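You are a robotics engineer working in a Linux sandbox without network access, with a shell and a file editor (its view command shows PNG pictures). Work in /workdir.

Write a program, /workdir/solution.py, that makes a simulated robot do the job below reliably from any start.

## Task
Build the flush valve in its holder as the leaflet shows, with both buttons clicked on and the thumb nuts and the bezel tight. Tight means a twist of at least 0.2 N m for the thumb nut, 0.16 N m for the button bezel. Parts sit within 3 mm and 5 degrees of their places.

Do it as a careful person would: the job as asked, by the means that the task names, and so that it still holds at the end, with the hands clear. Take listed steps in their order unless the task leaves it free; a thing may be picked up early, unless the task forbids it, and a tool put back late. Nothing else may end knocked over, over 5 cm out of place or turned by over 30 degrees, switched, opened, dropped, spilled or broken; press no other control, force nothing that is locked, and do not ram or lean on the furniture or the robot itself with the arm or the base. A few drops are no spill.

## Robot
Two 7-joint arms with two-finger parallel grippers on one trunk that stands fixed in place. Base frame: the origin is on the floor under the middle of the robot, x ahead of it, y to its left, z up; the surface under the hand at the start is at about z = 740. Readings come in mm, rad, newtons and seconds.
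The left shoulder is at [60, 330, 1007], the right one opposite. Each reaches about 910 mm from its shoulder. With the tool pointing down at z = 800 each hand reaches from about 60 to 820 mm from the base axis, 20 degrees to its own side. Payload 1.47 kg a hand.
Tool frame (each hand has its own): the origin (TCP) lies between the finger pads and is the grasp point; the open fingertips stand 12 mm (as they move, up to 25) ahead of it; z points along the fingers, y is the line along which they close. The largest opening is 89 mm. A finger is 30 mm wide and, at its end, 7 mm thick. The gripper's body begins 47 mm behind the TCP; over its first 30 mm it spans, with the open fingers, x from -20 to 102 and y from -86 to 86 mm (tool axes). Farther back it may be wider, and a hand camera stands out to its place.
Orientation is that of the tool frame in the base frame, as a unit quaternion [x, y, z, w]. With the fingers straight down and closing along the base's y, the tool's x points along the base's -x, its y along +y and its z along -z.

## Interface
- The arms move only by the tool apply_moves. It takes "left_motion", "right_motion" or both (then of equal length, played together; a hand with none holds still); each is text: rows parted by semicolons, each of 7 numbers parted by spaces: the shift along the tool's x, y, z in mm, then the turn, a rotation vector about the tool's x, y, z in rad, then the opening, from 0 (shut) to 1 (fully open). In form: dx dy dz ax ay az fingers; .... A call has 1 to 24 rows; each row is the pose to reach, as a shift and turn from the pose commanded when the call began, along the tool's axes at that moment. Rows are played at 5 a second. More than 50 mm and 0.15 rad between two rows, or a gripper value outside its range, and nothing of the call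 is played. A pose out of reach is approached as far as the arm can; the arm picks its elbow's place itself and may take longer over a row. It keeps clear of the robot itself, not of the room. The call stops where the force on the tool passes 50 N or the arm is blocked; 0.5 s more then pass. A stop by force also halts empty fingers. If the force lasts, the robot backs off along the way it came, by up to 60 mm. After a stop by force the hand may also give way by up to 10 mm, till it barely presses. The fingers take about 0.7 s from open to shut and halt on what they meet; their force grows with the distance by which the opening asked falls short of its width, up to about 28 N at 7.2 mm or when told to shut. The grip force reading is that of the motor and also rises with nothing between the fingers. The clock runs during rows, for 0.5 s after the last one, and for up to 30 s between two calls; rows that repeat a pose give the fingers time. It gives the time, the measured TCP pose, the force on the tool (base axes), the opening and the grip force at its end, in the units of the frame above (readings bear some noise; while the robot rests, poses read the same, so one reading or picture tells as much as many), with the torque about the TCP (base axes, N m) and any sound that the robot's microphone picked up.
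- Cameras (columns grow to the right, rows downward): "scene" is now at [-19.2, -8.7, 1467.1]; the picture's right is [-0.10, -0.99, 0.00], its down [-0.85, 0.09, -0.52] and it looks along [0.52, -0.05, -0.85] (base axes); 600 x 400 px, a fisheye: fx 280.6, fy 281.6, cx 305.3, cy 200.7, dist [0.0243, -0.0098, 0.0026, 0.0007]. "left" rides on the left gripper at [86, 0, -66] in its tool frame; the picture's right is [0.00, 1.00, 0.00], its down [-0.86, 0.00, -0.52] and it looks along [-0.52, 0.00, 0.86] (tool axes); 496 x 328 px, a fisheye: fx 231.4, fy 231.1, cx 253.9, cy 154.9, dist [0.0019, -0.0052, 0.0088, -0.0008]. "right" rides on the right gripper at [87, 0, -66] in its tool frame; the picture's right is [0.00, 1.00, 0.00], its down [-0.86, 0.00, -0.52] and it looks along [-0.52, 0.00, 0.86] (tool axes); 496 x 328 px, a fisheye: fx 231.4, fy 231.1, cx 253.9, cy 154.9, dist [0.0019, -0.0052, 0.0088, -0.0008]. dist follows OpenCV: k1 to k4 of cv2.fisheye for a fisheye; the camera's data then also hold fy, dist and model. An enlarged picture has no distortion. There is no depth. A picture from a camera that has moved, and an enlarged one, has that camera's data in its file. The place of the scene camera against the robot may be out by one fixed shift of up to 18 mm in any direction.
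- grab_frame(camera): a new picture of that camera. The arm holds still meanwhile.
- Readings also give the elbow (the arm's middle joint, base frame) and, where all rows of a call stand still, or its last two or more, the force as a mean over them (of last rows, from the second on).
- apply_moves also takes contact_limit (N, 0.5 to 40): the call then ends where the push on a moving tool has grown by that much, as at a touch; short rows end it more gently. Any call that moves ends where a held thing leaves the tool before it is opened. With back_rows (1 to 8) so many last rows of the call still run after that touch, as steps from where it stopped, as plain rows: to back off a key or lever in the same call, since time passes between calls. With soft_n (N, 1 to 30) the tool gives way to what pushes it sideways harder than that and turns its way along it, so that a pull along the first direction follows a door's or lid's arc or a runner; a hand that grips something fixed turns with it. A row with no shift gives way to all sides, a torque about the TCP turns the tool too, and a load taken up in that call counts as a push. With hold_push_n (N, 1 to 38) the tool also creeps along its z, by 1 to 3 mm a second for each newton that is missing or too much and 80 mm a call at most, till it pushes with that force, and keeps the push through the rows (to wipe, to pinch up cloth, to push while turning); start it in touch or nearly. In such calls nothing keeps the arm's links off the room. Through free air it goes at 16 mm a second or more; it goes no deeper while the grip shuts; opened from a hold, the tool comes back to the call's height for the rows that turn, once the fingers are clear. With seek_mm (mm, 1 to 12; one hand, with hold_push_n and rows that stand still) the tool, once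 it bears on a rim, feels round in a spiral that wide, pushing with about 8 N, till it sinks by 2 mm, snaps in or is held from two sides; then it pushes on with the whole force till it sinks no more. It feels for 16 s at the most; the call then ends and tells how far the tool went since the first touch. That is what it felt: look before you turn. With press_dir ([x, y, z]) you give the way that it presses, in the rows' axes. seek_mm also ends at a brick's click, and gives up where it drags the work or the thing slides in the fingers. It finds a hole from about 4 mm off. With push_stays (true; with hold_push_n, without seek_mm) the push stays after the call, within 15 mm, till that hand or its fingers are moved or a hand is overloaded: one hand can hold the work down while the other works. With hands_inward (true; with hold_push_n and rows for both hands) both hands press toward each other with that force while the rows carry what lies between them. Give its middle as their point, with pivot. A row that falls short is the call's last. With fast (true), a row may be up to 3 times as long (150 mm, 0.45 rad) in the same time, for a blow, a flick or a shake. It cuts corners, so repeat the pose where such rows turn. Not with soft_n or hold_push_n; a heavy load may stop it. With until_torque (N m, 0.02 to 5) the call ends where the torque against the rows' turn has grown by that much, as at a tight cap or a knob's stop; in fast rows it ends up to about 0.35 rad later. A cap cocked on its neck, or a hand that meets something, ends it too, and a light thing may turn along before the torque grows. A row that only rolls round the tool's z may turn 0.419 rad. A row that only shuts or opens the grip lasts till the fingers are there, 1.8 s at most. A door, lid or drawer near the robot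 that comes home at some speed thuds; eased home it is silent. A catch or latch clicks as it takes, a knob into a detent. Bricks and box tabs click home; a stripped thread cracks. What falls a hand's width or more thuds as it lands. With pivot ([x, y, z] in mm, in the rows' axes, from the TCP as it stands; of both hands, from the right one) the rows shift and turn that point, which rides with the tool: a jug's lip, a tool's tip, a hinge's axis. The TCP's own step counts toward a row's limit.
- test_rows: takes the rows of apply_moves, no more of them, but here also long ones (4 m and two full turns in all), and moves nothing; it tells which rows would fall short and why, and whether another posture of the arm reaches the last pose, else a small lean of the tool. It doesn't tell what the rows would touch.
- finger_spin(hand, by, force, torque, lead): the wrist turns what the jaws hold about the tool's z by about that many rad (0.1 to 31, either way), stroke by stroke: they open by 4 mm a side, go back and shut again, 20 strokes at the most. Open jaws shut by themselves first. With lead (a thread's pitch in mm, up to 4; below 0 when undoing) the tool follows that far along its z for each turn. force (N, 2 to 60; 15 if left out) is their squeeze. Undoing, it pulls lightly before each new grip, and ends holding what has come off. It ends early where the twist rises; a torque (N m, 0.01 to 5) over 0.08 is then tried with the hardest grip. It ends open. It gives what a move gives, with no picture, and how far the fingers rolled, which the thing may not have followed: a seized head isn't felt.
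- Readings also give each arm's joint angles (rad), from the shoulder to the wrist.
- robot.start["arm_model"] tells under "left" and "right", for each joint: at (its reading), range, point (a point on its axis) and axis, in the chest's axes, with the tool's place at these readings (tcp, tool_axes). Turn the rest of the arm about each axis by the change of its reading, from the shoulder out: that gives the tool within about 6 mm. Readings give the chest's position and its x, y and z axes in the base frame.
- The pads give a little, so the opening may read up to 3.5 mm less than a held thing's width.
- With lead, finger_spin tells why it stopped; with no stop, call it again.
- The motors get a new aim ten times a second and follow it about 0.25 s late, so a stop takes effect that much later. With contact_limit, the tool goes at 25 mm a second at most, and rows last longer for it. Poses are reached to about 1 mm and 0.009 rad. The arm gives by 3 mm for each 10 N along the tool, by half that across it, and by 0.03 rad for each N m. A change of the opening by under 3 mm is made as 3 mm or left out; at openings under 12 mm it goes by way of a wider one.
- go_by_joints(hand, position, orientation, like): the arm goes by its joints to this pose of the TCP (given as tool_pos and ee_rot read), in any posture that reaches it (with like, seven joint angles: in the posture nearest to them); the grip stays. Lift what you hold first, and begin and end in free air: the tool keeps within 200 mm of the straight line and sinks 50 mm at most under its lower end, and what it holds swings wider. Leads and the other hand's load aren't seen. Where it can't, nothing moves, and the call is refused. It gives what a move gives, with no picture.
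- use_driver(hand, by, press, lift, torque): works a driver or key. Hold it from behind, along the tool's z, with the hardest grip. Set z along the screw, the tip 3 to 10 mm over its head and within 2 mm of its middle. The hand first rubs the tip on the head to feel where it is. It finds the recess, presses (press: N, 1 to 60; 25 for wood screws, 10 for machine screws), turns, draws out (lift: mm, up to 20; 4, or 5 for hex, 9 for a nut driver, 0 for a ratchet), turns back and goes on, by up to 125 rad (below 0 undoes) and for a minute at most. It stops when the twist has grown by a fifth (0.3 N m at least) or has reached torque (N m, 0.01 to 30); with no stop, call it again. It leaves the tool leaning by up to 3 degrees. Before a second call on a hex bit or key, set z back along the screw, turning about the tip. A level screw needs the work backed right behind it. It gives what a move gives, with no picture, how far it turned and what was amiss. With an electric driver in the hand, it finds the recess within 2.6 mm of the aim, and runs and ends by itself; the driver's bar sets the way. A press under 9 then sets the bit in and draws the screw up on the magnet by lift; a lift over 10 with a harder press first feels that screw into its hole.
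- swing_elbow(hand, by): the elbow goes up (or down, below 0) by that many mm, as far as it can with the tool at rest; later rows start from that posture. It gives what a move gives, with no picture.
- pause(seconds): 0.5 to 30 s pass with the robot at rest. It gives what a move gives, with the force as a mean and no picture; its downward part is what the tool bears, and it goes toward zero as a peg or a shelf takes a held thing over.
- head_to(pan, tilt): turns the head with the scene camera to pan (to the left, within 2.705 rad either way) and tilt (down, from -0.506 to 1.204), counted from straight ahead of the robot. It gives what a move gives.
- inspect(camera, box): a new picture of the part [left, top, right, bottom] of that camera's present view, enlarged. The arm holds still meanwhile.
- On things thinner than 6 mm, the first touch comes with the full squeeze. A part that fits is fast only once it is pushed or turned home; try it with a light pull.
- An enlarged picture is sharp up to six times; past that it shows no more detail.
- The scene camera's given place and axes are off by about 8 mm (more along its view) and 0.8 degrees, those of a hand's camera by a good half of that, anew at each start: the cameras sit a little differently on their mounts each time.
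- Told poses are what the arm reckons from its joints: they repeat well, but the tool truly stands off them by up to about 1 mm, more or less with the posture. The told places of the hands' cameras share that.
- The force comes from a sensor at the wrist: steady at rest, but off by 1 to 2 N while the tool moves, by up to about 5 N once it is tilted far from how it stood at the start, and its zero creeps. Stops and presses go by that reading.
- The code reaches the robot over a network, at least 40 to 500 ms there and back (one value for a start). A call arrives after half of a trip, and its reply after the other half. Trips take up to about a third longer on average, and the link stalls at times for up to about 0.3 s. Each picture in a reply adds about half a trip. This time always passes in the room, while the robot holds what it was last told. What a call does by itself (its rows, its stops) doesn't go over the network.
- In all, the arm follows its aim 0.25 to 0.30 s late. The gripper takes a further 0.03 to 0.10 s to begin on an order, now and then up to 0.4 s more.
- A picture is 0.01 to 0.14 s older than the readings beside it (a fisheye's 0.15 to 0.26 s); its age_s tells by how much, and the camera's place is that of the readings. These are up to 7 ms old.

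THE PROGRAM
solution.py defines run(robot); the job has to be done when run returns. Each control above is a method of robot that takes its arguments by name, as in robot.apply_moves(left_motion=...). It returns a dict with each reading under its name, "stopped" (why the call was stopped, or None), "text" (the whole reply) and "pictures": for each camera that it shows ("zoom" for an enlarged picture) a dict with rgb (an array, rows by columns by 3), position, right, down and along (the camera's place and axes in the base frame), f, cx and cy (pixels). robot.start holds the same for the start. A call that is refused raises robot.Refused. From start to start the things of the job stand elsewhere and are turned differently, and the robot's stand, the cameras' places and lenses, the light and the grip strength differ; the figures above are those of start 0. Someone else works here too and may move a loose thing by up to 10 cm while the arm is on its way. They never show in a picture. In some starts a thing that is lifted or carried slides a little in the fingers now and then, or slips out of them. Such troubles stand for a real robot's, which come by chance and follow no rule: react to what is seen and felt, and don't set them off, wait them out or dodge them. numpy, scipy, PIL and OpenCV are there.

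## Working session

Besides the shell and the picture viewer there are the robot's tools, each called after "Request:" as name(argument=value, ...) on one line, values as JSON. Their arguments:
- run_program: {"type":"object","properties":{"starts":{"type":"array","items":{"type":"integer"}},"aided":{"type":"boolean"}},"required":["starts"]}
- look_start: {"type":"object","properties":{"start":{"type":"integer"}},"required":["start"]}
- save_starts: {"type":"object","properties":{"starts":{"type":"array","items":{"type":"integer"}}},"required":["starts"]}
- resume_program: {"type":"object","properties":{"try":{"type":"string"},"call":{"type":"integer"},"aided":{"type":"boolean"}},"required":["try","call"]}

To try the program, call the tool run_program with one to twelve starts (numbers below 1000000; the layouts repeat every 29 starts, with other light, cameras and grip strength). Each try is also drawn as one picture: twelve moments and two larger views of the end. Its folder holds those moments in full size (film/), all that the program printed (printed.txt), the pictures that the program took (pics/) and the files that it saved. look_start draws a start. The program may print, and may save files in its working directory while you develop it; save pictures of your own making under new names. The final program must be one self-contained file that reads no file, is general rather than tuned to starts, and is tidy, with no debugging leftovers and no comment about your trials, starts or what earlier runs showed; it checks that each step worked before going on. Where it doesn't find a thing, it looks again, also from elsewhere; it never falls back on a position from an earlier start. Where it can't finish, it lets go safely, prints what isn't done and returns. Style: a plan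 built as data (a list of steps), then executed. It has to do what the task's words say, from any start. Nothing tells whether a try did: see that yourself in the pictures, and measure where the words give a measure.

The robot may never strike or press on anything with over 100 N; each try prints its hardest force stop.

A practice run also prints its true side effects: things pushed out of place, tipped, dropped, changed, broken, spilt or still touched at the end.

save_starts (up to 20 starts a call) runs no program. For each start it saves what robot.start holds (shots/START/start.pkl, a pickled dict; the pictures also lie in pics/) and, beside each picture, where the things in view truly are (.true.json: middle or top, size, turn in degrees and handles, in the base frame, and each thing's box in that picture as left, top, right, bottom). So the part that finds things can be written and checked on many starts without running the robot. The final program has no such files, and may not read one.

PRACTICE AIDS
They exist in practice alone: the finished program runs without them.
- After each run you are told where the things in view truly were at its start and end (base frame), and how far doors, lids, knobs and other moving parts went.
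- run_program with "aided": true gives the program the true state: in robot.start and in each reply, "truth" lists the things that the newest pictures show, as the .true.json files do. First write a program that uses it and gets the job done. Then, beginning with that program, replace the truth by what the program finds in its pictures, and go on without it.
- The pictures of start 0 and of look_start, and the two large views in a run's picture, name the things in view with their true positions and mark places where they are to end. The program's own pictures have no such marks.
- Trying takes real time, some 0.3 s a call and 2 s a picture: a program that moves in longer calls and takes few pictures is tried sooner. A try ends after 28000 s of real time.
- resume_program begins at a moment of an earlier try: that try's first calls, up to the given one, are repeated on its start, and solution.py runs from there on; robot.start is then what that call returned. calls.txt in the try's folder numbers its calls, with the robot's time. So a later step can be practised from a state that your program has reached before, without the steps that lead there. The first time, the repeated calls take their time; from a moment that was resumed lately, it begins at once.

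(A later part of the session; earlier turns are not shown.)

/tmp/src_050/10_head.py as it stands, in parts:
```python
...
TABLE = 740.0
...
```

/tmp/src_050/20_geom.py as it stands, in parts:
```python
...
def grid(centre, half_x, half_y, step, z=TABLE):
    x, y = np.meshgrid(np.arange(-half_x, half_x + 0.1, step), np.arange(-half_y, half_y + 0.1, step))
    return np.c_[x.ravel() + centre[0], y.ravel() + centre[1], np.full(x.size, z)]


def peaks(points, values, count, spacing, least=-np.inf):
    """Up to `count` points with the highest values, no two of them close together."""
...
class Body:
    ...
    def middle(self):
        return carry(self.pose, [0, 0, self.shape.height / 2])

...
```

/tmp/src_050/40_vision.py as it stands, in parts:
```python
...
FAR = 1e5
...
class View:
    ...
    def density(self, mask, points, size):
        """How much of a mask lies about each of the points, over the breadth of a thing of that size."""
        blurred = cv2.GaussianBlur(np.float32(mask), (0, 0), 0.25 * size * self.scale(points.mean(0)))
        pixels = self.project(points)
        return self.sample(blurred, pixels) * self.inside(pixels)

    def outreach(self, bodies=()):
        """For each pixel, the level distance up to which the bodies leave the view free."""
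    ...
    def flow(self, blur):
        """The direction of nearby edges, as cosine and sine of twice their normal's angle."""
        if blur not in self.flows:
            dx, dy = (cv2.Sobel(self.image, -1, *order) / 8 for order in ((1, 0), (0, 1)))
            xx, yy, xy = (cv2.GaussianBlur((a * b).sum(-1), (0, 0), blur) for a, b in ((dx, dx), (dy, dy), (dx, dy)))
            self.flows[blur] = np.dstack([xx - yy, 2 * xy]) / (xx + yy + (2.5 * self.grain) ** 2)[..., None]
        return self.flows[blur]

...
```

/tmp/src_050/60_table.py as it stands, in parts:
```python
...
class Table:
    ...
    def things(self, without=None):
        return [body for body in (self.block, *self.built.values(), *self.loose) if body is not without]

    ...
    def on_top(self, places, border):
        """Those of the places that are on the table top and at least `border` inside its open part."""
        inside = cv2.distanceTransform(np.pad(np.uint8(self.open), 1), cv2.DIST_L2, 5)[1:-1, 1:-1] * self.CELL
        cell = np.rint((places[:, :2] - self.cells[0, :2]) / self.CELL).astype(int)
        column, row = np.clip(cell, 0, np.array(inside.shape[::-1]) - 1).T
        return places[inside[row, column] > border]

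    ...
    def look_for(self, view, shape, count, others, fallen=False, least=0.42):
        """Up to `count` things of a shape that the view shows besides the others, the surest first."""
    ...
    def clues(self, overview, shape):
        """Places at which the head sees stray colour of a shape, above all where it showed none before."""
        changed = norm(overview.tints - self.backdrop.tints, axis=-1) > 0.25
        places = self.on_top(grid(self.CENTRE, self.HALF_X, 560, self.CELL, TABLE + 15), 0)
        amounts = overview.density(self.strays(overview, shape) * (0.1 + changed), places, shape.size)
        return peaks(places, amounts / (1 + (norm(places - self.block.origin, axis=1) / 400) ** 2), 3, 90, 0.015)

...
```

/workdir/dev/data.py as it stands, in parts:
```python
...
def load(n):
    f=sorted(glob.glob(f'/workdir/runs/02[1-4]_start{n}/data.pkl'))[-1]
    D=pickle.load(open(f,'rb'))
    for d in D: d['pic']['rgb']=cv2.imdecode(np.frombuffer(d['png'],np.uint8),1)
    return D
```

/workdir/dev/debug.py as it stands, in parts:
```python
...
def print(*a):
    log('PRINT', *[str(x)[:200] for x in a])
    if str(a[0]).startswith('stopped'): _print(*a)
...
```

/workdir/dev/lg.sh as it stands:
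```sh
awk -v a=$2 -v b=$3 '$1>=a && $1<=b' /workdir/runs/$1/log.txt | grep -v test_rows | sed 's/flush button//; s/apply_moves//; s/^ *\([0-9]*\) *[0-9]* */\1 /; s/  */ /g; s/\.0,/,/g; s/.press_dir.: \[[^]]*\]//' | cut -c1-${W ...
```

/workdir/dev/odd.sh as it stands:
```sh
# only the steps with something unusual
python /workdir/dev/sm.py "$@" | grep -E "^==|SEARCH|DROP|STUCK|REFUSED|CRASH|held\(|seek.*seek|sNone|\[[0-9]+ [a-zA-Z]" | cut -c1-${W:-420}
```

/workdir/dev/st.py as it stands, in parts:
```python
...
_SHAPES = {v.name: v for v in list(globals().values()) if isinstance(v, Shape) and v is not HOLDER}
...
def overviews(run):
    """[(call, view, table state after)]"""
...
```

Request:
run_program(starts=[60,65,38,68,40,73,74,46,48,51], aided=true)

```text
start 60: the program ran to its end; ended at 1667 s after 787 calls; force stops 0; side effects: none; picture: runs/054_start60/film.png
truly, at the start (base frame, mm): valve seal middle [429.0, -53.0, 748.0], turned 3.0 degrees; overflow tube middle [763.0, 130.0, 789.0], turned 60.0 degrees; large float middle [670.0, 169.0, 753.0], turned -87.0 degrees; float collar middle [702.0, 5.0, 747.0], turned -163.0 degrees; small float middle [625.0, 385.0, 751.0], turned 167.0 degrees; float collar middle [602.0, 243.0, 747.0], turned 121.0 degrees; column spacer middle [753.0, -259.0, 790.0], turned 64.0 degrees; push rod middle [565.0, -266.0, 763.0], turned -90.0 degrees; column spacer middle [449.0, -422.0, 790.0], turned -16.0 degrees; push rod middle [565.0, -314.0, 763.0], turned -90.0 degrees; valve bridge middle [466.0, 98.0, 755.0], turned 59.0 degrees; thumb nut middle [639.0, -182.0, 747.0], turned 171.0 degrees; thumb nut middle [505.0, -307.0, 747.0], turned -151.0 degrees; small flush button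 middle [525.0, -140.0, 749.0], turned -87.0 degrees; large flush button middle [753.0, -381.0, 752.0], turned 99.0 degrees; button bezel middle [819.0, -152.0, 756.0], turned 10.0 degrees
truly, at the end (base frame, mm): valve seal middle [594.0, 0.0, 790.0], turned 20.0 degrees; overflow tube middle [594.0, 0.0, 835.0], turned 46.0 degrees; large float middle [594.0, 0.0, 805.0], turned -99.0 degrees; float collar middle [594.0, 0.0, 825.0], turned -131.0 degrees; small float middle [593.0, 0.0, 844.0], turned 140.0 degrees; float collar middle [593.0, 0.0, 862.0], turned 106.0 degrees; column spacer middle [595.0, 62.0, 826.0], turned 79.0 degrees; push rod middle [595.0, 11.0, 907.0], turned -60.0 degrees; column spacer middle [595.0, -72.0, 826.0], turned 35.0 degrees; push rod middle [595.0, -12.0, 907.0], turned -30.0 degrees; valve bridge middle [595.0, -5.0, 891.0], turned -90.0 degrees; thumb nut middle [594.0, 63.0, 892.0], turned -173.0 degrees; thumb nut middle [595.0, -71.0, 892.0], turned -134.0 degrees; small flush button middle [525.0, -140.0, 749.0], turned -87.0 degrees; large flush button middle [895.0, -407.0, 752.0], turned 113.0 degrees; button bezel middle [819.0, -152.0, 756.0], turned 10.0 degrees
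stopped: too much went wrong in trying to put the large button on its rod

start 65: the program ran to its end; ended at 1469 s after 792 calls; force stops 0; side effects: none; picture: runs/054_start65/film.png
truly, at the start (base frame, mm): valve seal middle [641.0, 200.0, 748.0], turned -147.0 degrees; overflow tube middle [625.0, -96.0, 789.0], turned 103.0 degrees; large float middle [763.0, 381.0, 753.0], turned -24.0 degrees; float collar middle [611.0, 388.0, 747.0], turned -178.0 degrees; small float middle [483.0, 249.0, 751.0], turned 134.0 degrees; float collar middle [764.0, 117.0, 747.0], turned -173.0 degrees; column spacer middle [535.0, -185.0, 790.0], turned -156.0 degrees; column spacer middle [559.0, -359.0, 790.0], turned -81.0 degrees; valve bridge middle [521.0, 113.0, 755.0], turned 121.0 degrees; thumb nut middle [730.0, -106.0, 747.0], turned 17.0 degrees; thumb nut middle [826.0, -289.0, 747.0], turned -118.0 degrees; small flush button middle [458.0, -226.0, 749.0], turned 55.0 degrees; large flush button middle [506.0, -122.0, 752.0], turned 33.0 degrees; button bezel middle [693.0, -173.0, 756.0], turned -2.0 degrees; valve base middle [645.0, 45.0, 822.0], turned -90.0 degrees
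truly, at the end (base frame, mm): valve seal middle [645.0, 51.0, 790.0], turned -157.0 degrees; overflow tube middle [646.0, 50.0, 835.0], turned 118.0 degrees; large float middle [646.0, 50.0, 805.0], turned -22.0 degrees; float collar middle [646.0, 50.0, 862.0], turned 153.0 degrees; small float middle [645.0, 50.0, 844.0], turned 120.0 degrees; float collar middle [646.0, 50.0, 825.0], turned 174.0 degrees; column spacer middle [643.0, 112.0, 826.0], turned -127.0 degrees; column spacer middle [646.0, -21.0, 826.0], turned -41.0 degrees; valve bridge middle [645.0, 46.0, 891.0], turned -90.0 degrees; thumb nut middle [644.0, 113.0, 892.0], turned 35.0 degrees; thumb nut middle [646.0, -21.0, 892.0], turned -100.0 degrees; small flush button middle [645.0, 63.0, 919.0], turned -88.0 degrees; large flush button middle [645.0, 41.0, 919.0], turned -88.0 degrees; button bezel middle [645.0, 51.0, 912.0], turned 16.0 degrees

start 38: the program ran to its end; ended at 1738 s after 854 calls; force stops 0; side effects: none; picture: runs/054_start38/film.png
truly, at the start (base frame, mm): valve seal middle [648.0, 303.0, 748.0], turned -4.0 degrees; overflow tube middle [761.0, 305.0, 789.0], turned 140.0 degrees; large float middle [554.0, 406.0, 753.0], turned 100.0 degrees; float collar middle [779.0, 152.0, 747.0], turned 134.0 degrees; small float middle [796.0, 396.0, 751.0], turned 87.0 degrees; float collar middle [726.0, 580.0, 747.0], turned -104.0 degrees; column spacer middle [731.0, -125.0, 790.0], turned -145.0 degrees; push rod middle [665.0, -116.0, 763.0], turned -90.0 degrees; column spacer middle [697.0, -21.0, 790.0], turned 12.0 degrees; push rod middle [665.0, -164.0, 763.0], turned -90.0 degrees; valve bridge middle [554.0, 96.0, 755.0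], turned -169.0 degrees; thumb nut middle [555.0, -8.0, 747.0], turned -14.0 degrees; thumb nut middle [572.0, 232.0, 747.0], turned -98.0 degrees; small flush button middle [871.0, -78.0, 749.0], turned -169.0 degrees; large flush button middle [569.0, -140.0, 752.0], turned -82.0 degrees; button bezel middle [720.0, -286.0, 756.0], turned 88.0 degrees
truly, at the end (base frame, mm): valve seal middle [694.0, 150.0, 790.0], turned -20.0 degrees; overflow tube middle [695.0, 151.0, 835.0], turned 124.0 degrees; large float middle [695.0, 151.0, 805.0], turned 73.0 degrees; float collar middle [695.0, 151.0, 862.0], turned 123.0 degrees; small float middle [695.0, 151.0, 844.0], turned 43.0 degrees; float collar middle [695.0, 151.0, 825.0], turned -147.0 degrees; column spacer middle [696.0, 78.0, 826.0], turned -132.0 degrees; push rod middle [695.0, 162.0, 907.0], turned -72.0 degrees; column spacer middle [694.0, 212.0, 826.0], turned 31.0 degrees; push rod middle [696.0, 138.0, 907.0], turned -119.0 degrees; valve bridge middle [695.0, 145.0, 891.0], turned -89.0 degrees; thumb nut middle [696.0, 78.0, 892.0], turned -13.0 degrees; thumb nut middle [694.0, 212.0, 892.0], turned -115.0 degrees; small flush button middle [695.0, 163.0, 919.0], turned -87.0 degrees; large flush button middle [695.0, 141.0, 919.0], turned -89.0 degrees; button bezel middle [695.0, 150.0, 912.0], turned 119.0 degrees

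start 68: the program ran to its end; ended at 1468 s after 776 calls; force stops 0; side effects: none; picture: runs/054_start68/film.png
truly, at the start (base frame, mm): valve seal middle [687.0, 81.0, 748.0], turned -70.0 degrees; overflow tube middle [551.0, 89.0, 789.0], turned 41.0 degrees; large float middle [519.0, 358.0, 753.0], turned 141.0 degrees; float collar middle [589.0, 265.0, 747.0], turned 65.0 degrees; small float middle [635.0, 187.0, 751.0], turned -117.0 degrees; float collar middle [787.0, -91.0, 747.0], turned 32.0 degrees; column spacer middle [489.0, -173.0, 790.0], turned -8.0 degrees; push rod middle [565.0, -316.0, 763.0], turned -90.0 degrees; column spacer middle [526.0, -90.0, 790.0], turned 106.0 degrees; push rod middle [565.0, -364.0, 763.0], turned -90.0 degrees; valve bridge middle [686.0, -247.0, 755.0], turned 71.0 degrees; thumb nut middle [414.0, -13.0, 747.0], turned -31.0 degrees; thumb nut middle [499.0, -250.0, 747.0], turned -153.0 degrees; small flush button middle [533.0, -426.0, 749.0], turned 15.0 degrees; large flush button middle [665.0, -419.0, 752.0], turned -100.0 degrees; button bezel middle [572.0, -514.0, 756.0], turned 55.0 degrees
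truly, at the end (base frame, mm): valve seal middle [595.0, -51.0, 790.0], turned -82.0 degrees; overflow tube middle [595.0, -51.0, 835.0], turned 28.0 degrees; large float middle [594.0, -51.0, 805.0], turned 100.0 degrees; float collar middle [595.0, -51.0, 862.0], turned 39.0 degrees; small float middle [595.0, -51.0, 844.0], turned -129.0 degrees; float collar middle [595.0, -51.0, 825.0], turned 65.0 degrees; column spacer middle [596.0, -122.0, 826.0], turned -12.0 degrees; push rod middle [594.0, -38.0, 907.0], turned -74.0 degrees; column spacer middle [593.0, 12.0, 826.0], turned 121.0 degrees; push rod middle [595.0, -62.0, 907.0], turned -14.0 degrees; valve bridge middle [595.0, -55.0, 891.0], turned -89.0 degrees; thumb nut middle [594.0, 11.0, 892.0], turned -42.0 degrees; thumb nut middle [596.0, -123.0, 892.0], turned -149.0 degrees; small flush button middle [594.0, -38.0, 919.0], turned -89.0 degrees; large flush button middle [595.0, -59.0, 919.0], turned -89.0 degrees; button bezel middle [595.0, -50.0, 912.0], turned 102.0 degrees

start 40: the program ran to its end; ended at 1595 s after 860 calls; force stops 0; side effects: none; picture: runs/054_start40/film.png
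truly, at the start (base frame, mm): valve seal middle [635.0, 210.0, 748.0], turned 110.0 degrees; overflow tube middle [733.0, 243.0, 789.0], turned -25.0 degrees; large float middle [431.0, 26.0, 753.0], turned 117.0 degrees; float collar middle [731.0, 122.0, 747.0], turned 71.0 degrees; small float middle [494.0, 290.0, 751.0], turned 96.0 degrees; float collar middle [479.0, 206.0, 747.0], turned 107.0 degrees; column spacer middle [766.0, -271.0, 790.0], turned -101.0 degrees; push rod middle [565.0, -216.0, 763.0], turned -90.0 degrees; column spacer middle [503.0, 49.0, 790.0], turned 154.0 degrees; push rod middle [565.0, -264.0, 763.0], turned -90.0 degrees; valve bridge middle [467.0, -123.0, 755.0], turned -149.0 degrees; thumb nut middle [669.0, -196.0, 747.0], turned 117.0 degrees; thumb nut middle [798.0, 55.0, 747.0], turned -51.0 degrees; small flush button middle [465.0, -273.0, 749.0], turned 106.0 degrees; large flush button middle [642.0, -81.0, 752.0], turned 4.0 degrees; button bezel middle [739.0, -50.0, 756.0], turned -151.0 degrees
truly, at the end (base frame, mm): valve seal middle [595.0, 50.0, 790.0], turned 98.0 degrees; overflow tube middle [595.0, 50.0, 835.0], turned -9.0 degrees; large float middle [595.0, 50.0, 805.0], turned 103.0 degrees; float collar middle [595.0, 51.0, 826.0], turned 80.0 degrees; small float middle [595.0, 51.0, 844.0], turned 69.0 degrees; float collar middle [595.0, 51.0, 863.0], turned 95.0 degrees; column spacer middle [595.0, -22.0, 826.0], turned -72.0 degrees; push rod middle [594.0, 63.0, 907.0], turned -57.0 degrees; column spacer middle [594.0, 112.0, 826.0], turned 169.0 degrees; push rod middle [595.0, 39.0, 907.0], turned -25.0 degrees; valve bridge middle [594.0, 45.0, 891.0], turned -89.0 degrees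; thumb nut middle [596.0, -22.0, 892.0], turned 131.0 degrees; thumb nut middle [594.0, 112.0, 892.0], turned -2.0 degrees; small flush button middle [594.0, 63.0, 919.0], turned -90.0 degrees; large flush button middle [594.0, 41.0, 919.0], turned -89.0 degrees; button bezel middle [594.0, 50.0, 912.0], turned -134.0 degrees

start 73: the program ran to its end; ended at 1476 s after 780 calls; force stops 0; side effects: none; picture: runs/054_start73/film.png
truly, at the start (base frame, mm): valve seal middle [625.0, 225.0, 748.0], turned 154.0 degrees; overflow tube middle [377.0, 355.0, 789.0], turned 82.0 degrees; large float middle [464.0, 446.0, 753.0], turned -94.0 degrees; float collar middle [716.0, 55.0, 747.0], turned 153.0 degrees; small float middle [494.0, 190.0, 751.0], turned 138.0 degrees; float collar middle [384.0, 220.0, 747.0], turned 29.0 degrees; column spacer middle [488.0, -134.0, 790.0], turned -43.0 degrees; push rod middle [515.0, -216.0, 763.0], turned -90.0 degrees; column spacer middle [707.0, -171.0, 790.0], turned 65.0 degrees; push rod middle [515.0, -264.0, 763.0], turned -90.0 degrees; valve bridge middle [428.0, 39.0, 755.0], turned -62.0 degrees; thumb nut middle [580.0, -278.0, 747.0], turned 68.0 degrees; thumb nut middle [635.0, 103.0, 747.0], turned 43.0 degrees; small flush button middle [363.0, -263.0, 749.0], turned -177.0 degrees; large flush button middle [675.0, -276.0, 752.0], turned -77.0 degrees; button bezel middle [713.0, -379.0, 756.0], turned -116.0 degrees
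truly, at the end (base frame, mm): valve seal middle [544.0, 50.0, 790.0], turned 146.0 degrees; overflow tube middle [545.0, 49.0, 835.0], turned 53.0 degrees; large float middle [545.0, 49.0, 805.0], turned -137.0 degrees; float collar middle [545.0, 49.0, 826.0], turned 152.0 degrees; small float middle [546.0, 49.0, 844.0], turned 123.0 degrees; float collar middle [546.0, 50.0, 863.0], turned 17.0 degrees; column spacer middle [544.0, 111.0, 826.0], turned -20.0 degrees; push rod middle [545.0, 62.0, 907.0], turned -61.0 degrees; column spacer middle [545.0, -22.0, 826.0], turned 78.0 degrees; push rod middle [545.0, 37.0, 907.0], turned -29.0 degrees; valve bridge middle [545.0, 44.0, 891.0], turned -89.0 degrees; thumb nut middle [546.0, -23.0, 892.0], turned 88.0 degrees; thumb nut middle [544.0, 111.0, 892.0], turned -28.0 degrees; small flush button middle [545.0, 62.0, 919.0], turned -89.0 degrees; large flush button middle [545.0, 40.0, 919.0], turned -91.0 degrees; button bezel middle [545.0, 49.0, 912.0], turned -69.0 degrees

start 74: the program ran to its end; ended at 1717 s after 798 calls; force stops 0; side effects: none; picture: runs/054_start74/film.png
truly, at the start (base frame, mm): valve seal middle [435.0, 488.0, 748.0], turned 29.0 degrees; overflow tube middle [550.0, 478.0, 789.0], turned 57.0 degrees; large float middle [518.0, 371.0, 753.0], turned -29.0 degrees; float collar middle [656.0, 299.0, 747.0], turned -102.0 degrees; small float middle [557.0, 271.0, 751.0], turned -105.0 degrees; float collar middle [670.0, 90.0, 747.0], turned -1.0 degrees; column spacer middle [595.0, -271.0, 790.0], turned -97.0 degrees; push rod middle [565.0, -166.0, 763.0], turned -90.0 degrees; column spacer middle [674.0, -68.0, 790.0], turned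 -96.0 degrees; push rod middle [565.0, -214.0, 763.0], turned -90.0 degrees; valve bridge middle [470.0, -67.0, 755.0], turned 166.0 degrees; thumb nut middle [745.0, -106.0, 747.0], turned -103.0 degrees; thumb nut middle [610.0, -52.0, 747.0], turned 35.0 degrees; small flush button middle [431.0, -151.0, 749.0], turned 173.0 degrees; large flush button middle [481.0, -265.0, 752.0], turned -92.0 degrees; button bezel middle [809.0, 1.0, 756.0], turned -24.0 degrees
truly, at the end (base frame, mm): valve seal middle [595.0, 98.0, 790.0], turned -29.0 degrees; overflow tube middle [595.0, 99.0, 835.0], turned 13.0 degrees; large float middle [595.0, 99.0, 805.0], turned -59.0 degrees; float collar middle [596.0, 99.0, 863.0], turned -117.0 degrees; small float middle [596.0, 99.0, 844.0], turned -119.0 degrees; float collar middle [595.0, 99.0, 826.0], turned -31.0 degrees; column spacer middle [595.0, 27.0, 826.0], turned -67.0 degrees; push rod middle [595.0, 110.0, 907.0], turned -73.0 degrees; column spacer middle [594.0, 161.0, 826.0], turned -81.0 degrees; push rod middle [595.0, 87.0, 907.0], turned -90.0 degrees; valve bridge middle [595.0, 94.0, 891.0], turned -90.0 degrees; thumb nut middle [596.0, 27.0, 892.0], turned -99.0 degrees; thumb nut middle [594.0, 161.0, 892.0], turned 24.0 degrees; small flush button middle [595.0, 111.0, 919.0], turned -89.0 degrees; large flush button middle [595.0, 89.0, 919.0], turned -90.0 degrees; button bezel middle [595.0, 99.0, 912.0], turned -23.0 degrees

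start 46: the program ran to its end; ended at 1641 s after 809 calls; force stops 0; side effects: none; picture: runs/054_start46/film.png
truly, at the start (base frame, mm): valve seal middle [643.0, 145.0, 748.0], turned -165.0 degrees; overflow tube middle [769.0, 178.0, 789.0], turned 148.0 degrees; large float middle [494.0, 198.0, 753.0], turned -145.0 degrees; float collar middle [606.0, -132.0, 747.0], turned 87.0 degrees; small float middle [442.0, 367.0, 751.0], turned -19.0 degrees; float collar middle [690.0, 53.0, 747.0], turned 28.0 degrees; column spacer middle [541.0, -196.0, 790.0], turned 23.0 degrees; push rod middle [565.0, -266.0, 763.0], turned -90.0 degrees; column spacer middle [466.0, -321.0, 790.0], turned 53.0 degrees; push rod middle [565.0, -314.0, 763.0], turned -90.0 degrees; valve bridge middle [459.0, -60.0, 755.0], turned 116.0 degrees; thumb nut middle [722.0, -275.0, 747.0], turned 3.0 degrees; thumb nut middle [496.0, 91.0, 747.0], turned 130.0 degrees; small flush button middle [436.0, -209.0, 749.0], turned 128.0 degrees; large flush button middle [498.0, -384.0, 752.0], turned -32.0 degrees; button bezel middle [677.0, -408.0, 756.0], turned -2.0 degrees
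truly, at the end (base frame, mm): valve seal middle [594.0, 0.0, 790.0], turned 156.0 degrees; overflow tube middle [594.0, 0.0, 835.0], turned 149.0 degrees; large float middle [594.0, 0.0, 805.0], turned -157.0 degrees; float collar middle [594.0, 0.0, 862.0], turned -149.0 degrees; small float middle [594.0, 0.0, 844.0], turned -43.0 degrees; float collar middle [595.0, 0.0, 825.0], turned 16.0 degrees; column spacer middle [593.0, 62.0, 826.0], turned 22.0 degrees; push rod middle [594.0, 12.0, 907.0], turned -20.0 degrees; column spacer middle [596.0, -73.0, 826.0], turned 74.0 degrees; push rod middle [594.0, -12.0, 907.0], turned -31.0 degrees; valve bridge middle [594.0, -5.0, 891.0], turned -89.0 degrees; thumb nut middle [596.0, -73.0, 892.0], turned 5.0 degrees; thumb nut middle [594.0, 61.0, 892.0], turned 137.0 degrees; small flush button middle [594.0, 12.0, 919.0], turned -89.0 degrees; large flush button middle [595.0, -10.0, 919.0], turned -90.0 degrees; button bezel middle [594.0, 0.0, 912.0], turned 46.0 degrees

start 48: the program ran to its end; ended at 1741 s after 904 calls; force stops 0; side effects: none; picture: runs/054_start48/film.png
truly, at the start (base frame, mm): valve seal middle [446.0, 302.0, 748.0], turned -101.0 degrees; overflow tube middle [730.0, -126.0, 789.0], turned -81.0 degrees; large float middle [533.0, 320.0, 753.0], turned -163.0 degrees; float collar middle [621.0, 108.0, 747.0], turned 124.0 degrees; small float middle [666.0, 188.0, 751.0], turned 123.0 degrees; float collar middle [721.0, 62.0, 747.0], turned 167.0 degrees; column spacer middle [493.0, -163.0, 790.0], turned 56.0 degrees; push rod middle [565.0, -316.0, 763.0], turned -90.0 degrees; column spacer middle [432.0, -143.0, 790.0], turned 163.0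 degrees; push rod middle [565.0, -364.0, 763.0], turned -90.0 degrees; valve bridge middle [497.0, 110.0, 755.0], turned 89.0 degrees; thumb nut middle [682.0, 3.0, 747.0], turned 129.0 degrees; thumb nut middle [665.0, -137.0, 747.0], turned 128.0 degrees; small flush button middle [551.0, -195.0, 749.0], turned 179.0 degrees; large flush button middle [442.0, -452.0, 752.0], turned -17.0 degrees; button bezel middle [677.0, -390.0, 756.0], turned -83.0 degrees
truly, at the end (base frame, mm): valve seal middle [594.0, -51.0, 790.0], turned -128.0 degrees; overflow tube middle [595.0, -51.0, 835.0], turned -61.0 degrees; large float middle [595.0, -51.0, 805.0], turned 166.0 degrees; float collar middle [595.0, -51.0, 825.0], turned 106.0 degrees; small float middle [595.0, -51.0, 844.0], turned 109.0 degrees; float collar middle [595.0, -51.0, 862.0], turned 154.0 degrees; column spacer middle [596.0, -122.0, 826.0], turned 125.0 degrees; push rod middle [595.0, -39.0, 907.0], turned -63.0 degrees; column spacer middle [594.0, 11.0, 826.0], turned 179.0 degrees; push rod middle [595.0, -63.0, 907.0], turned -15.0 degrees; valve bridge middle [595.0, -56.0, 891.0], turned -90.0 degrees; thumb nut middle [594.0, 11.0, 892.0], turned 58.0 degrees; thumb nut middle [596.0, -123.0, 892.0], turned 126.0 degrees; small flush button middle [595.0, -38.0, 919.0], turned -89.0 degrees; large flush button middle [595.0, -60.0, 919.0], turned -90.0 degrees; button bezel middle [595.0, -51.0, 912.0], turned -50.0 degrees

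start 51: the program ran to its end; ended at 1549 s after 862 calls; force stops 0; side effects: none; picture: runs/054_start51/film.png
truly, at the start (base frame, mm): valve seal middle [495.0, 168.0, 748.0], turned -28.0 degrees; overflow tube middle [683.0, 203.0, 789.0], turned 5.0 degrees; large float middle [519.0, 283.0, 753.0], turned 48.0 degrees; float collar middle [706.0, 104.0, 747.0], turned 6.0 degrees; small float middle [808.0, 61.0, 751.0], turned -52.0 degrees; float collar middle [646.0, 339.0, 747.0], turned -119.0 degrees; column spacer middle [672.0, -203.0, 790.0], turned 97.0 degrees; push rod middle [615.0, -316.0, 763.0], turned -90.0 degrees; column spacer middle [724.0, -65.0, 790.0], turned -126.0 degrees; push rod middle [615.0, -364.0, 763.0], turned -90.0 degrees; valve bridge middle [527.0, -107.0, 755.0], turned 101.0 degrees; thumb nut middle [562.0, -274.0, 747.0], turned -161.0 degrees; thumb nut middle [568.0, 11.0, 747.0], turned -90.0 degrees; small flush button middle [497.0, 89.0, 749.0], turned 144.0 degrees; large flush button middle [927.0, -300.0, 752.0], turned -48.0 degrees; button bezel middle [520.0, -388.0, 756.0], turned 15.0 degrees
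truly, at the end (base frame, mm): valve seal middle [644.0, -51.0, 790.0], turned -43.0 degrees; overflow tube middle [644.0, -51.0, 835.0], turned -27.0 degrees; large float middle [644.0, -51.0, 805.0], turned 18.0 degrees; float collar middle [645.0, -51.0, 825.0], turned -13.0 degrees; small float middle [645.0, -51.0, 844.0], turned -51.0 degrees; float collar middle [645.0, -51.0, 862.0], turned -146.0 degrees; column spacer middle [645.0, -123.0, 826.0], turned 115.0 degrees; push rod middle [644.0, -38.0, 907.0], turned -57.0 degrees; column spacer middle [643.0, 11.0, 826.0], turned -94.0 degrees; push rod middle [644.0, -62.0, 907.0], turned -15.0 degrees; valve bridge middle [644.0, -56.0, 891.0], turned -89.0 degrees; thumb nut middle [646.0, -123.0, 892.0], turned -159.0 degrees; thumb nut middle [644.0, 11.0, 892.0], turned -117.0 degrees; small flush button middle [644.0, -38.0, 919.0], turned -88.0 degrees; large flush button middle [644.0, -60.0, 919.0], turned -90.0 degrees; button bezel middle [644.0, -51.0, 912.0], turned 46.0 degrees
```

```bash
cd /workdir && W=700 bash dev/odd.sh 054
```

```text
== 054_start38
8@286: L15 held(308 r0.87 d3) [319 PRINT load r0.85 t0 z44.9 .0 t1 z787.0] ok s-0.6/.83
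15@509: L15 held(534 r0.94 d6) seek seek STUCK(543) held(546 r0.92 d14) ok s0.9/.86
== 054_start40
9@300: R15 [332 PRINT load r0.76 t0 z45.4 .0 t1 z787.0] ok s0.0/.83
11@372: L30 [391 the thumb nut has slipped out of the fingers] SEARCH(392) L45> L0 ok s1.7/.98
13@488: R0 [498 the thumb nut does not lie as it seemed to] SEARCH(499) R15 ok s2.1/.94
17@628: R15> held(654 r0.96 d4) L0 ok s-0.1/.00
19@713: R0> [737 the small flush button has slipped out of the fingers] SEARCH(738) L0 ok s3.0/.92
== 054_start46
8@291: R0 [326 PRINT load r0.85 t1 z45.3 .0 t1 z787.0] ok s-2.2/.90
9@331: R0 [362 PRINT load r0.84 t0 z44.9 .0 t1 z787.0] ok s-2.0/.90
== 054_start48
2@45: L0 held(71 r0.85 d3) seek ok s-0.3/.92
9@305: R0 thud [323 the column spacer has slipped out of the fingers] sNone/.00 SEARCH(331) L45> R45> R0 ok s-0.6/.91
10@440: R0 [457 the valve bridge has slipped out of the fingers] SEARCH(458) L0 ok s0.4/.84
19@740: R0> held(763 r0.91 d5) L60> R0 ok s0.7/.99
== 054_start51
2@71: R0 held(92 r0.64 d1) seek ok s-0.3/.94
4@146: L15 [156 the large float does not lie as it seemed to] SEARCH(157) R45 seek ok s1.8/.93
5@200: L0 seek [236 PRINT load r0.96 t14 z132.8 0 t13 z868.0] STUCK(236) held(239 r0.93 d13) ok s2.1/.90
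7@286: L15 [317 PRINT load r0.85 t1 z122.2 .0 t1 z861.0] ok s1.3/.98
9@363: R0 [395 PRINT load r0.82 t0 z45.5 .0 t1 z787.0] ok s-0.9/.89
19@699: L0> L60> held(750 r0.97 d8) R0 ok s2.8/.96
== 054_start60
8@263: R0 [301 PRINT load r0.88 t1 z45.7 .0 t1 z787.0] ok s-0.7/.88
17@549: R0 thud [571 the large flush button has slipped out of the fingers] sNone/.00 SEARCH(580) [602 PRINT examine none [630. -50. 755.]] [616 PRINT examine none [620.  40. 755.]] [629 PRINT examine none [860. 150. 755.]] [644 PRINT examine none [595.1  -5.4 820. ]] [657 PRINT examine none [485.1  -5.4 740. ]] [670 PRINT examine none [725.1  -5.4 740. ]] [687 PRINT examine none [485.1 224.6 740. ]] [700 PRINT examine none [725.1 224.6 740. ]] [718 PRINT examine none [ 485.1 -235.4  740. ]] [731 PRINT examine none [ 725.1 -235.4  740. ]] [745 PRINT examine none [485.1 454.6 740. ]] [758 PRINT examine [841.7 333.2 758.7] t-91 r0.69] [758 PRINT no move large flush button] [764 PRINT no move l
== 054_start65
8@259: L0 [292 PRINT load r0.81 t0 z45.2 .0 t1 z787.0] ok s-0.5/.85
9@297: R0 [329 PRINT load r0.90 t0 z45.8 .0 t1 z787.0] ok s-0.1/.87
== 054_start68
9@308: R0 [340 PRINT load r0.85 t0 z45.7 .0 t1 z787.0] ok s-0.4/.91
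== 054_start73
2@45: L0 [54 the valve seal does not lie as it seemed to] SEARCH(55) L0 seek ok s-0.1/.99
== 054_start74
9@294: R0 [325 PRINT load r0.91 t0 z45.3 .0 t1 z787.0] ok s-0.3/.87
21@739: R30 held(764 r0.96 d4) seek ok s-0.1/.93
```

```bash
cd /workdir && W=200 bash dev/lg.sh 054_start60 568 790 | grep -v -E "doubt|refresh None|examine none|out of reach" | head -40; ls runs/054_start60 | grep -E "^d0(58|59|75|76|77|78)" | xargs
```

```text
571 {} | [702.7, -265.6, 931.1] F [0.5, -0.1, 0.1] w 34.1 stopped in row 9 (right hand): the held thing left the tool; the commanded pose is now the measured one ['heard: thud']
571 PRINT put the large button on its rod: the large has slipped out of the fingers
580 seat None large [595.1 -12.4 908. ] rot[ 0. 0. -89.9] r0.00 truth [895, -407, 752.0] y113.0 t90 z738.0
580 SEARCH large {'wary': False}
589 survey clues [array([630., -50.]), array([620., 40.]), array([860., 150.])]
758 PRINT examine [841.7 333.2 758.7] t-91 r0.69
758 truth [895, -407, 752.0] y113.0 t90 z738.0
758 PRINT no move large 
762 refresh large [852.8 338. 753.7] rot[ 125.6 3.7 -125.6] r0.57 truth [895, -407, 752.0] y113.0 t90 z738.0
764 spot large [852.9 338.5 753.7] rot[ 125. 4.8 -125. ] r0.53
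764 PRINT no move large 
764 PRINT drag False truth [895, -407, 752.0] y113.0 t90 z738.0
764 PRINT put the large button on its rod: no hand has a way to take the large 
765 PRINT no move large 
769 refresh large [853. 337.7 753.7] rot[ 125.7 3.3 -125.7] r0.64 truth [895, -407, 752.0] y113.0 t90 z738.0
771 spot large [853. 338.6 753.7] rot[ 125.2 4.5 -125.2] r0.57
771 PRINT no move large 
771 PRINT drag False truth [895, -407, 752.0] y113.0 t90 z738.0
771 PRINT put the large button on its rod: no hand has a way to take the large 
772 PRINT no move large 
776 refresh large [852.9 337.7 753.7] rot[ 125.7 3.4 -125.7] r0.65 truth [895, -407, 752.0] y113.0 t90 z738.0
778 spot large [853. 338.2 753.7] rot[ 125.3 4.2 -125.3] r0.57
778 PRINT no move large 
778 PRINT drag False truth [895, -407, 752.0] y113.0 t90 z738.0
778 PRINT put the large button on its rod: no hand has a way to take the large 
779 PRINT no move large 
783 refresh large [826.3 348.8 753.7] rot[-10.4 89.6 10.4] r0.61 truth [895, -407, 752.0] y113.0 t90 z738.0
785 spot large [840.8 359.6 768.7] rot[179.7 9.7 0. ] r0.71
785 PRINT no move large 
785 PRINT drag False truth [895, -407, 752.0] y113.0 t90 z738.0
785 PRINT put the large button on its rod: no hand has a way to take the large 
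785 PRINT stopped: too much went wrong in trying to put the large button on its rod
785 PRINT not done: put the large button on its rod; click the button on; put the small button on its rod; click the button on; put the bezel over the buttons; tighten the bezel
785 STEP 99 let go and take the hands clear
787 PRINT done: let go and take the hands clear
787 END real 2211
d0580_seat.jpg d0589_survey.jpg d0593_refresh.jpg d0597_refresh.jpg d0753_refresh.jpg d0758_examine.jpg d0758_refresh.jpg d0762_refresh.jpg d0764_spot.jpg d0769_refresh.jpg d0771_spot.jpg d0776_refresh.jpg d0778_spot.jpg d0783_refresh.jpg d0785_spot.jpg
```

```bash
cd /workdir && python - <<'EOF'
import cv2,numpy as np
a=cv2.imread('runs/054_start60/d0589_survey.jpg'); print(a.shape); a=cv2.resize(a,(1300,int(1300*a.shape[0]/a.shape[1])),interpolation=cv2.INTER_AREA)[:520]
b=[cv2.resize(cv2.imread(f'runs/054_start60/{n}.jpg'),(325,325),interpolation=cv2.INTER_AREA) for n in ('d0753_refresh','d0758_examine','d0762_refresh','d0764_spot')]
cv2.imwrite('/tmp/t.png',np.vstack([a,np.hstack(b)]))
EOF
```

```text
(1311, 2051, 3)
```

View /tmp/t.png

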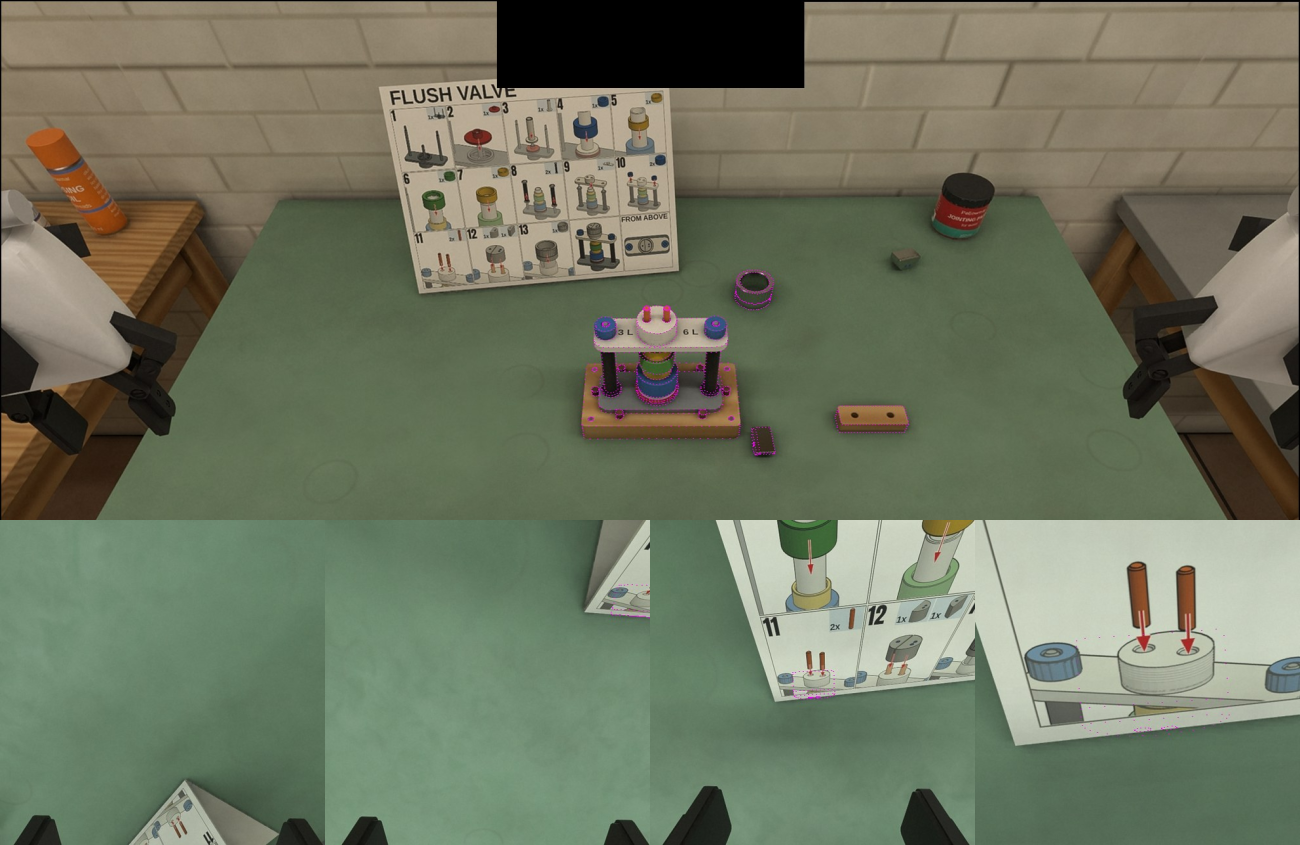

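```bash
cd /workdir && cat > dev/t_clue2.py <<'EOF'
exec(open('/workdir/dev/st.py').read())
import time
def novelties(tb, ov, shape):
    def busy(v): return norm(v.flow(2), axis=-1) > 0.35
    known = cv2.dilate(np.uint8((ov.outreach(tb.things()) < FAR) | busy(tb.backdrop)), np.ones((7, 7))) > 0
    places = tb.on_top(grid(tb.CENTRE, tb.HALF_X, 560, tb.CELL, TABLE + 15), 0)
    a = ov.density(busy(ov) & ~known, places, shape.size)
    return [(p[:2].round().tolist(), round(float(a[(places==p).all(1)][0]),2)) for p in peaks(places, a, 2, 90, 0.015)]
for d in sorted(glob.glob('/workdir/runs/0[45]*/')):
    r=d.split('/')[-2]
    if not glob.glob(d+'log.txt') or not glob.glob(d+'v*.pkl') or not glob.glob(d+'pics/*_zoom.png'): continue
    L=open(d+'log.txt').read().split('\n')
    if not any('STEP 0 ' in l for l in L) or sum(l[11:].startswith('survey') for l in L)<2: continue
    O=overviews(r)
    for c,v,tb in O[1:]:
        name=[l for l in L if l[11:].startswith('SEARCH') and int(l[:4])<=c][-1][18:].split(' {')[0].strip()
        if name not in _SHAPES or _SHAPES[name].colour!='chrome': continue
        s=_SHAPES[name]; O[0][1].camera=O[0][1].told@(inv(v.told)@v.camera); tb.backdrop=O[0][1]
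        if tb.backdrop.rgb.shape!=v.rgb.shape: print(r,'size differs'); continue
        vs=sorted(int(f[-8:-4]) for f in glob.glob(d+'v*.pkl')); D=pickle.load(open(d+'v%04d.pkl'%min([k for k in vs if k>c] or [vs[-1]]),'rb'))
        tb.loose=[b for b in tb.loose if b.shape is not s]
        t=time.time(); f=tb.look_for(v,s,2,tb.things(),True); t=time.time()-t
        print(r,c,name[:12],'true',[x['centre'] for x in D['truth'] if x['name']==name],'clues',[p[:2].round().tolist() for p in tb.clues(v,s)],'find',[(b.middle[:2].round().tolist(),round(float(b.rating),2)) for b in f],'%.0fs'%t,'new',novelties(tb,v,s),flush=True)
EOF
timeout 550 python dev/t_clue2.py 2>&1 | sed 's/\.0\b//g' | cut -c1-260
```

```text
040_start12 708 small flush  true [[471, -48, 749]] clues [[710, -60], [710, 50], [470, -50]] find [([471, -49], 0.92), ([740, -56], 0.67)] 1s new [([710, -50], 0.61), ([700, 40], 0.55)]
040_start12 829 button bezel true [[752, -270, 909]] clues [[710, -60], [710, 50], [620, 40]] find [([842, -185], 0.74), ([842, -185], 0.61)] 1s new [([850, -180], 0.85), ([730, -60], 0.48)]
040_start12 1102 button bezel true [[430, 5, 756]] clues [[710, -60], [710, 50], [450, -10]] find [([430, 4], 0.79), ([427, 4], 0.47)] 1s new [([730, -50], 0.48), ([700, 40], 0.37)]
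040_start16 1051 button bezel true [[811, 1, 756]] clues [[710, 60], [710, 170], [620, 70]] find [([809, 1], 0.91), ([808, 0], 0.52)] 1s new [([720, 160], 0.46), ([720, 60], 0.45)]
041_start4 1078 small flush  true [[548, -395, 752]] clues [[710, 0], [710, 110], [620, 10]] find [([551, -394], 0.66), ([741, 5], 0.64)] 1s new [([710, 10], 0.64), ([740, 110], 0.63)]
041_start4 1175 button bezel true [[714, -202, 756]] clues [[710, 0], [710, 110], [620, 10]] find [([716, -199], 0.82), ([694, 115], 0.49)] 1s new [([720, -210], 0.75), ([720, 10], 0.49)]
043_start11 1649 large flush  true [[517, 159, 752]] clues [[720, 0], [710, 110], [520, 160]] find [([520, 161], 0.9), ([736, -36], 0.53)] 1s new [([500, 160], 0.87), ([700, 10], 0.44)]
043_start12 761 large flush  true [[716, 29, 12]] clues [[720, -60], [710, 50], [630, -40]] find [([740, -95], 0.58), ([721, -49], 0.56)] 1s new [([750, -60], 0.74), ([700, 40], 0.59)]
043_start12 1014 small flush  true [[507, -231, 749]] clues [[720, -60], [710, 50], [500, -230]] find [([747, -84], 0.49), ([496, -225], 0.43)] 1s new [([750, -60], 0.75), ([700, 40], 0.6)]
043_start12 1168 button bezel true [[873, -173, 756]] clues [[720, -60], [710, 50], [490, -10]] find [([873, -170], 0.85), ([697, -56], 0.58)] 1s new [([870, -160], 0.8), ([740, -60], 0.56)]
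043_start15 535 large flush  true [[616, -144, 752]] clues [[650, 0], [650, 100], [560, 10]] find [([617, -146], 0.83), ([674, -34], 0.43)] 1s new [([600, -130], 0.93), ([680, 100], 0.6)]
043_start15 759 button bezel true [[653, -393, 756]] clues [[650, 0], [650, 110], [560, 10]] find [([652, -393], 0.88), ([652, 113], 0.53)] 1s new [([630, -410], 0.79), ([680, 0], 0.48)]
043_start4 779 large flush  true [[421, 130, 752]] clues [[720, 0], [710, 110], [420, 130]] find [([421, 130], 0.82), ([736, -25], 0.5)] 1s new [([410, 110], 0.74), ([740, 110], 0.65)]
043_start4 1053 button bezel true [[708, -276, 756]] clues [[720, 0], [710, 110], [630, 10]] find [([711, -274], 0.75), ([711, -273], 0.52)] 1s new [([720, -270], 0.81), ([720, 100], 0.49)]
044_start1 765 button bezel true [[544, -78, 756]] clues [[630, 60], [550, -100], [880, 210]] find [([542, -77], 0.83), ([543, -77], 0.58)] 1s new [([570, -100], 0.5), ([650, -40], 0.12)]
044_start19 646 small flush  true [[426, 34, 749]] clues [[430, 30], [630, -100], [620, -10]] find [([426, 35], 0.76)] 1s new [([410, 50], 0.81), ([650, -180], 0.17)]
044_start5 837 small flush  true [[320, 243, 9]] clues [[630, 60], [640, 150], [760, 140]] find [] 1s new [([520, -160], 0.23), ([650, -40], 0.22)]
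044_start9 763 small flush  true [[873, -99, 749]] clues [[730, 110], [740, 200], [860, -100]] find [([887, -104], 0.91)] 1s new [([880, -120], 0.34), ([840, 280], 0.14)]
054_start40 748 small flush  true [[432, 7, 752]] clues [[430, 10], [630, 10], [830, 270]] find [([432, 8], 0.71)] 1s new [([450, -10], 0.13), ([710, 160], 0.11)]
054_start60 589 large flush  true [[895, -407, 752]] clues [[630, -50], [620, 40], [860, 150]] find [([895, -407], 0.8)] 1s new [([880, -390], 0.82), ([650, -140], 0.18)]
```

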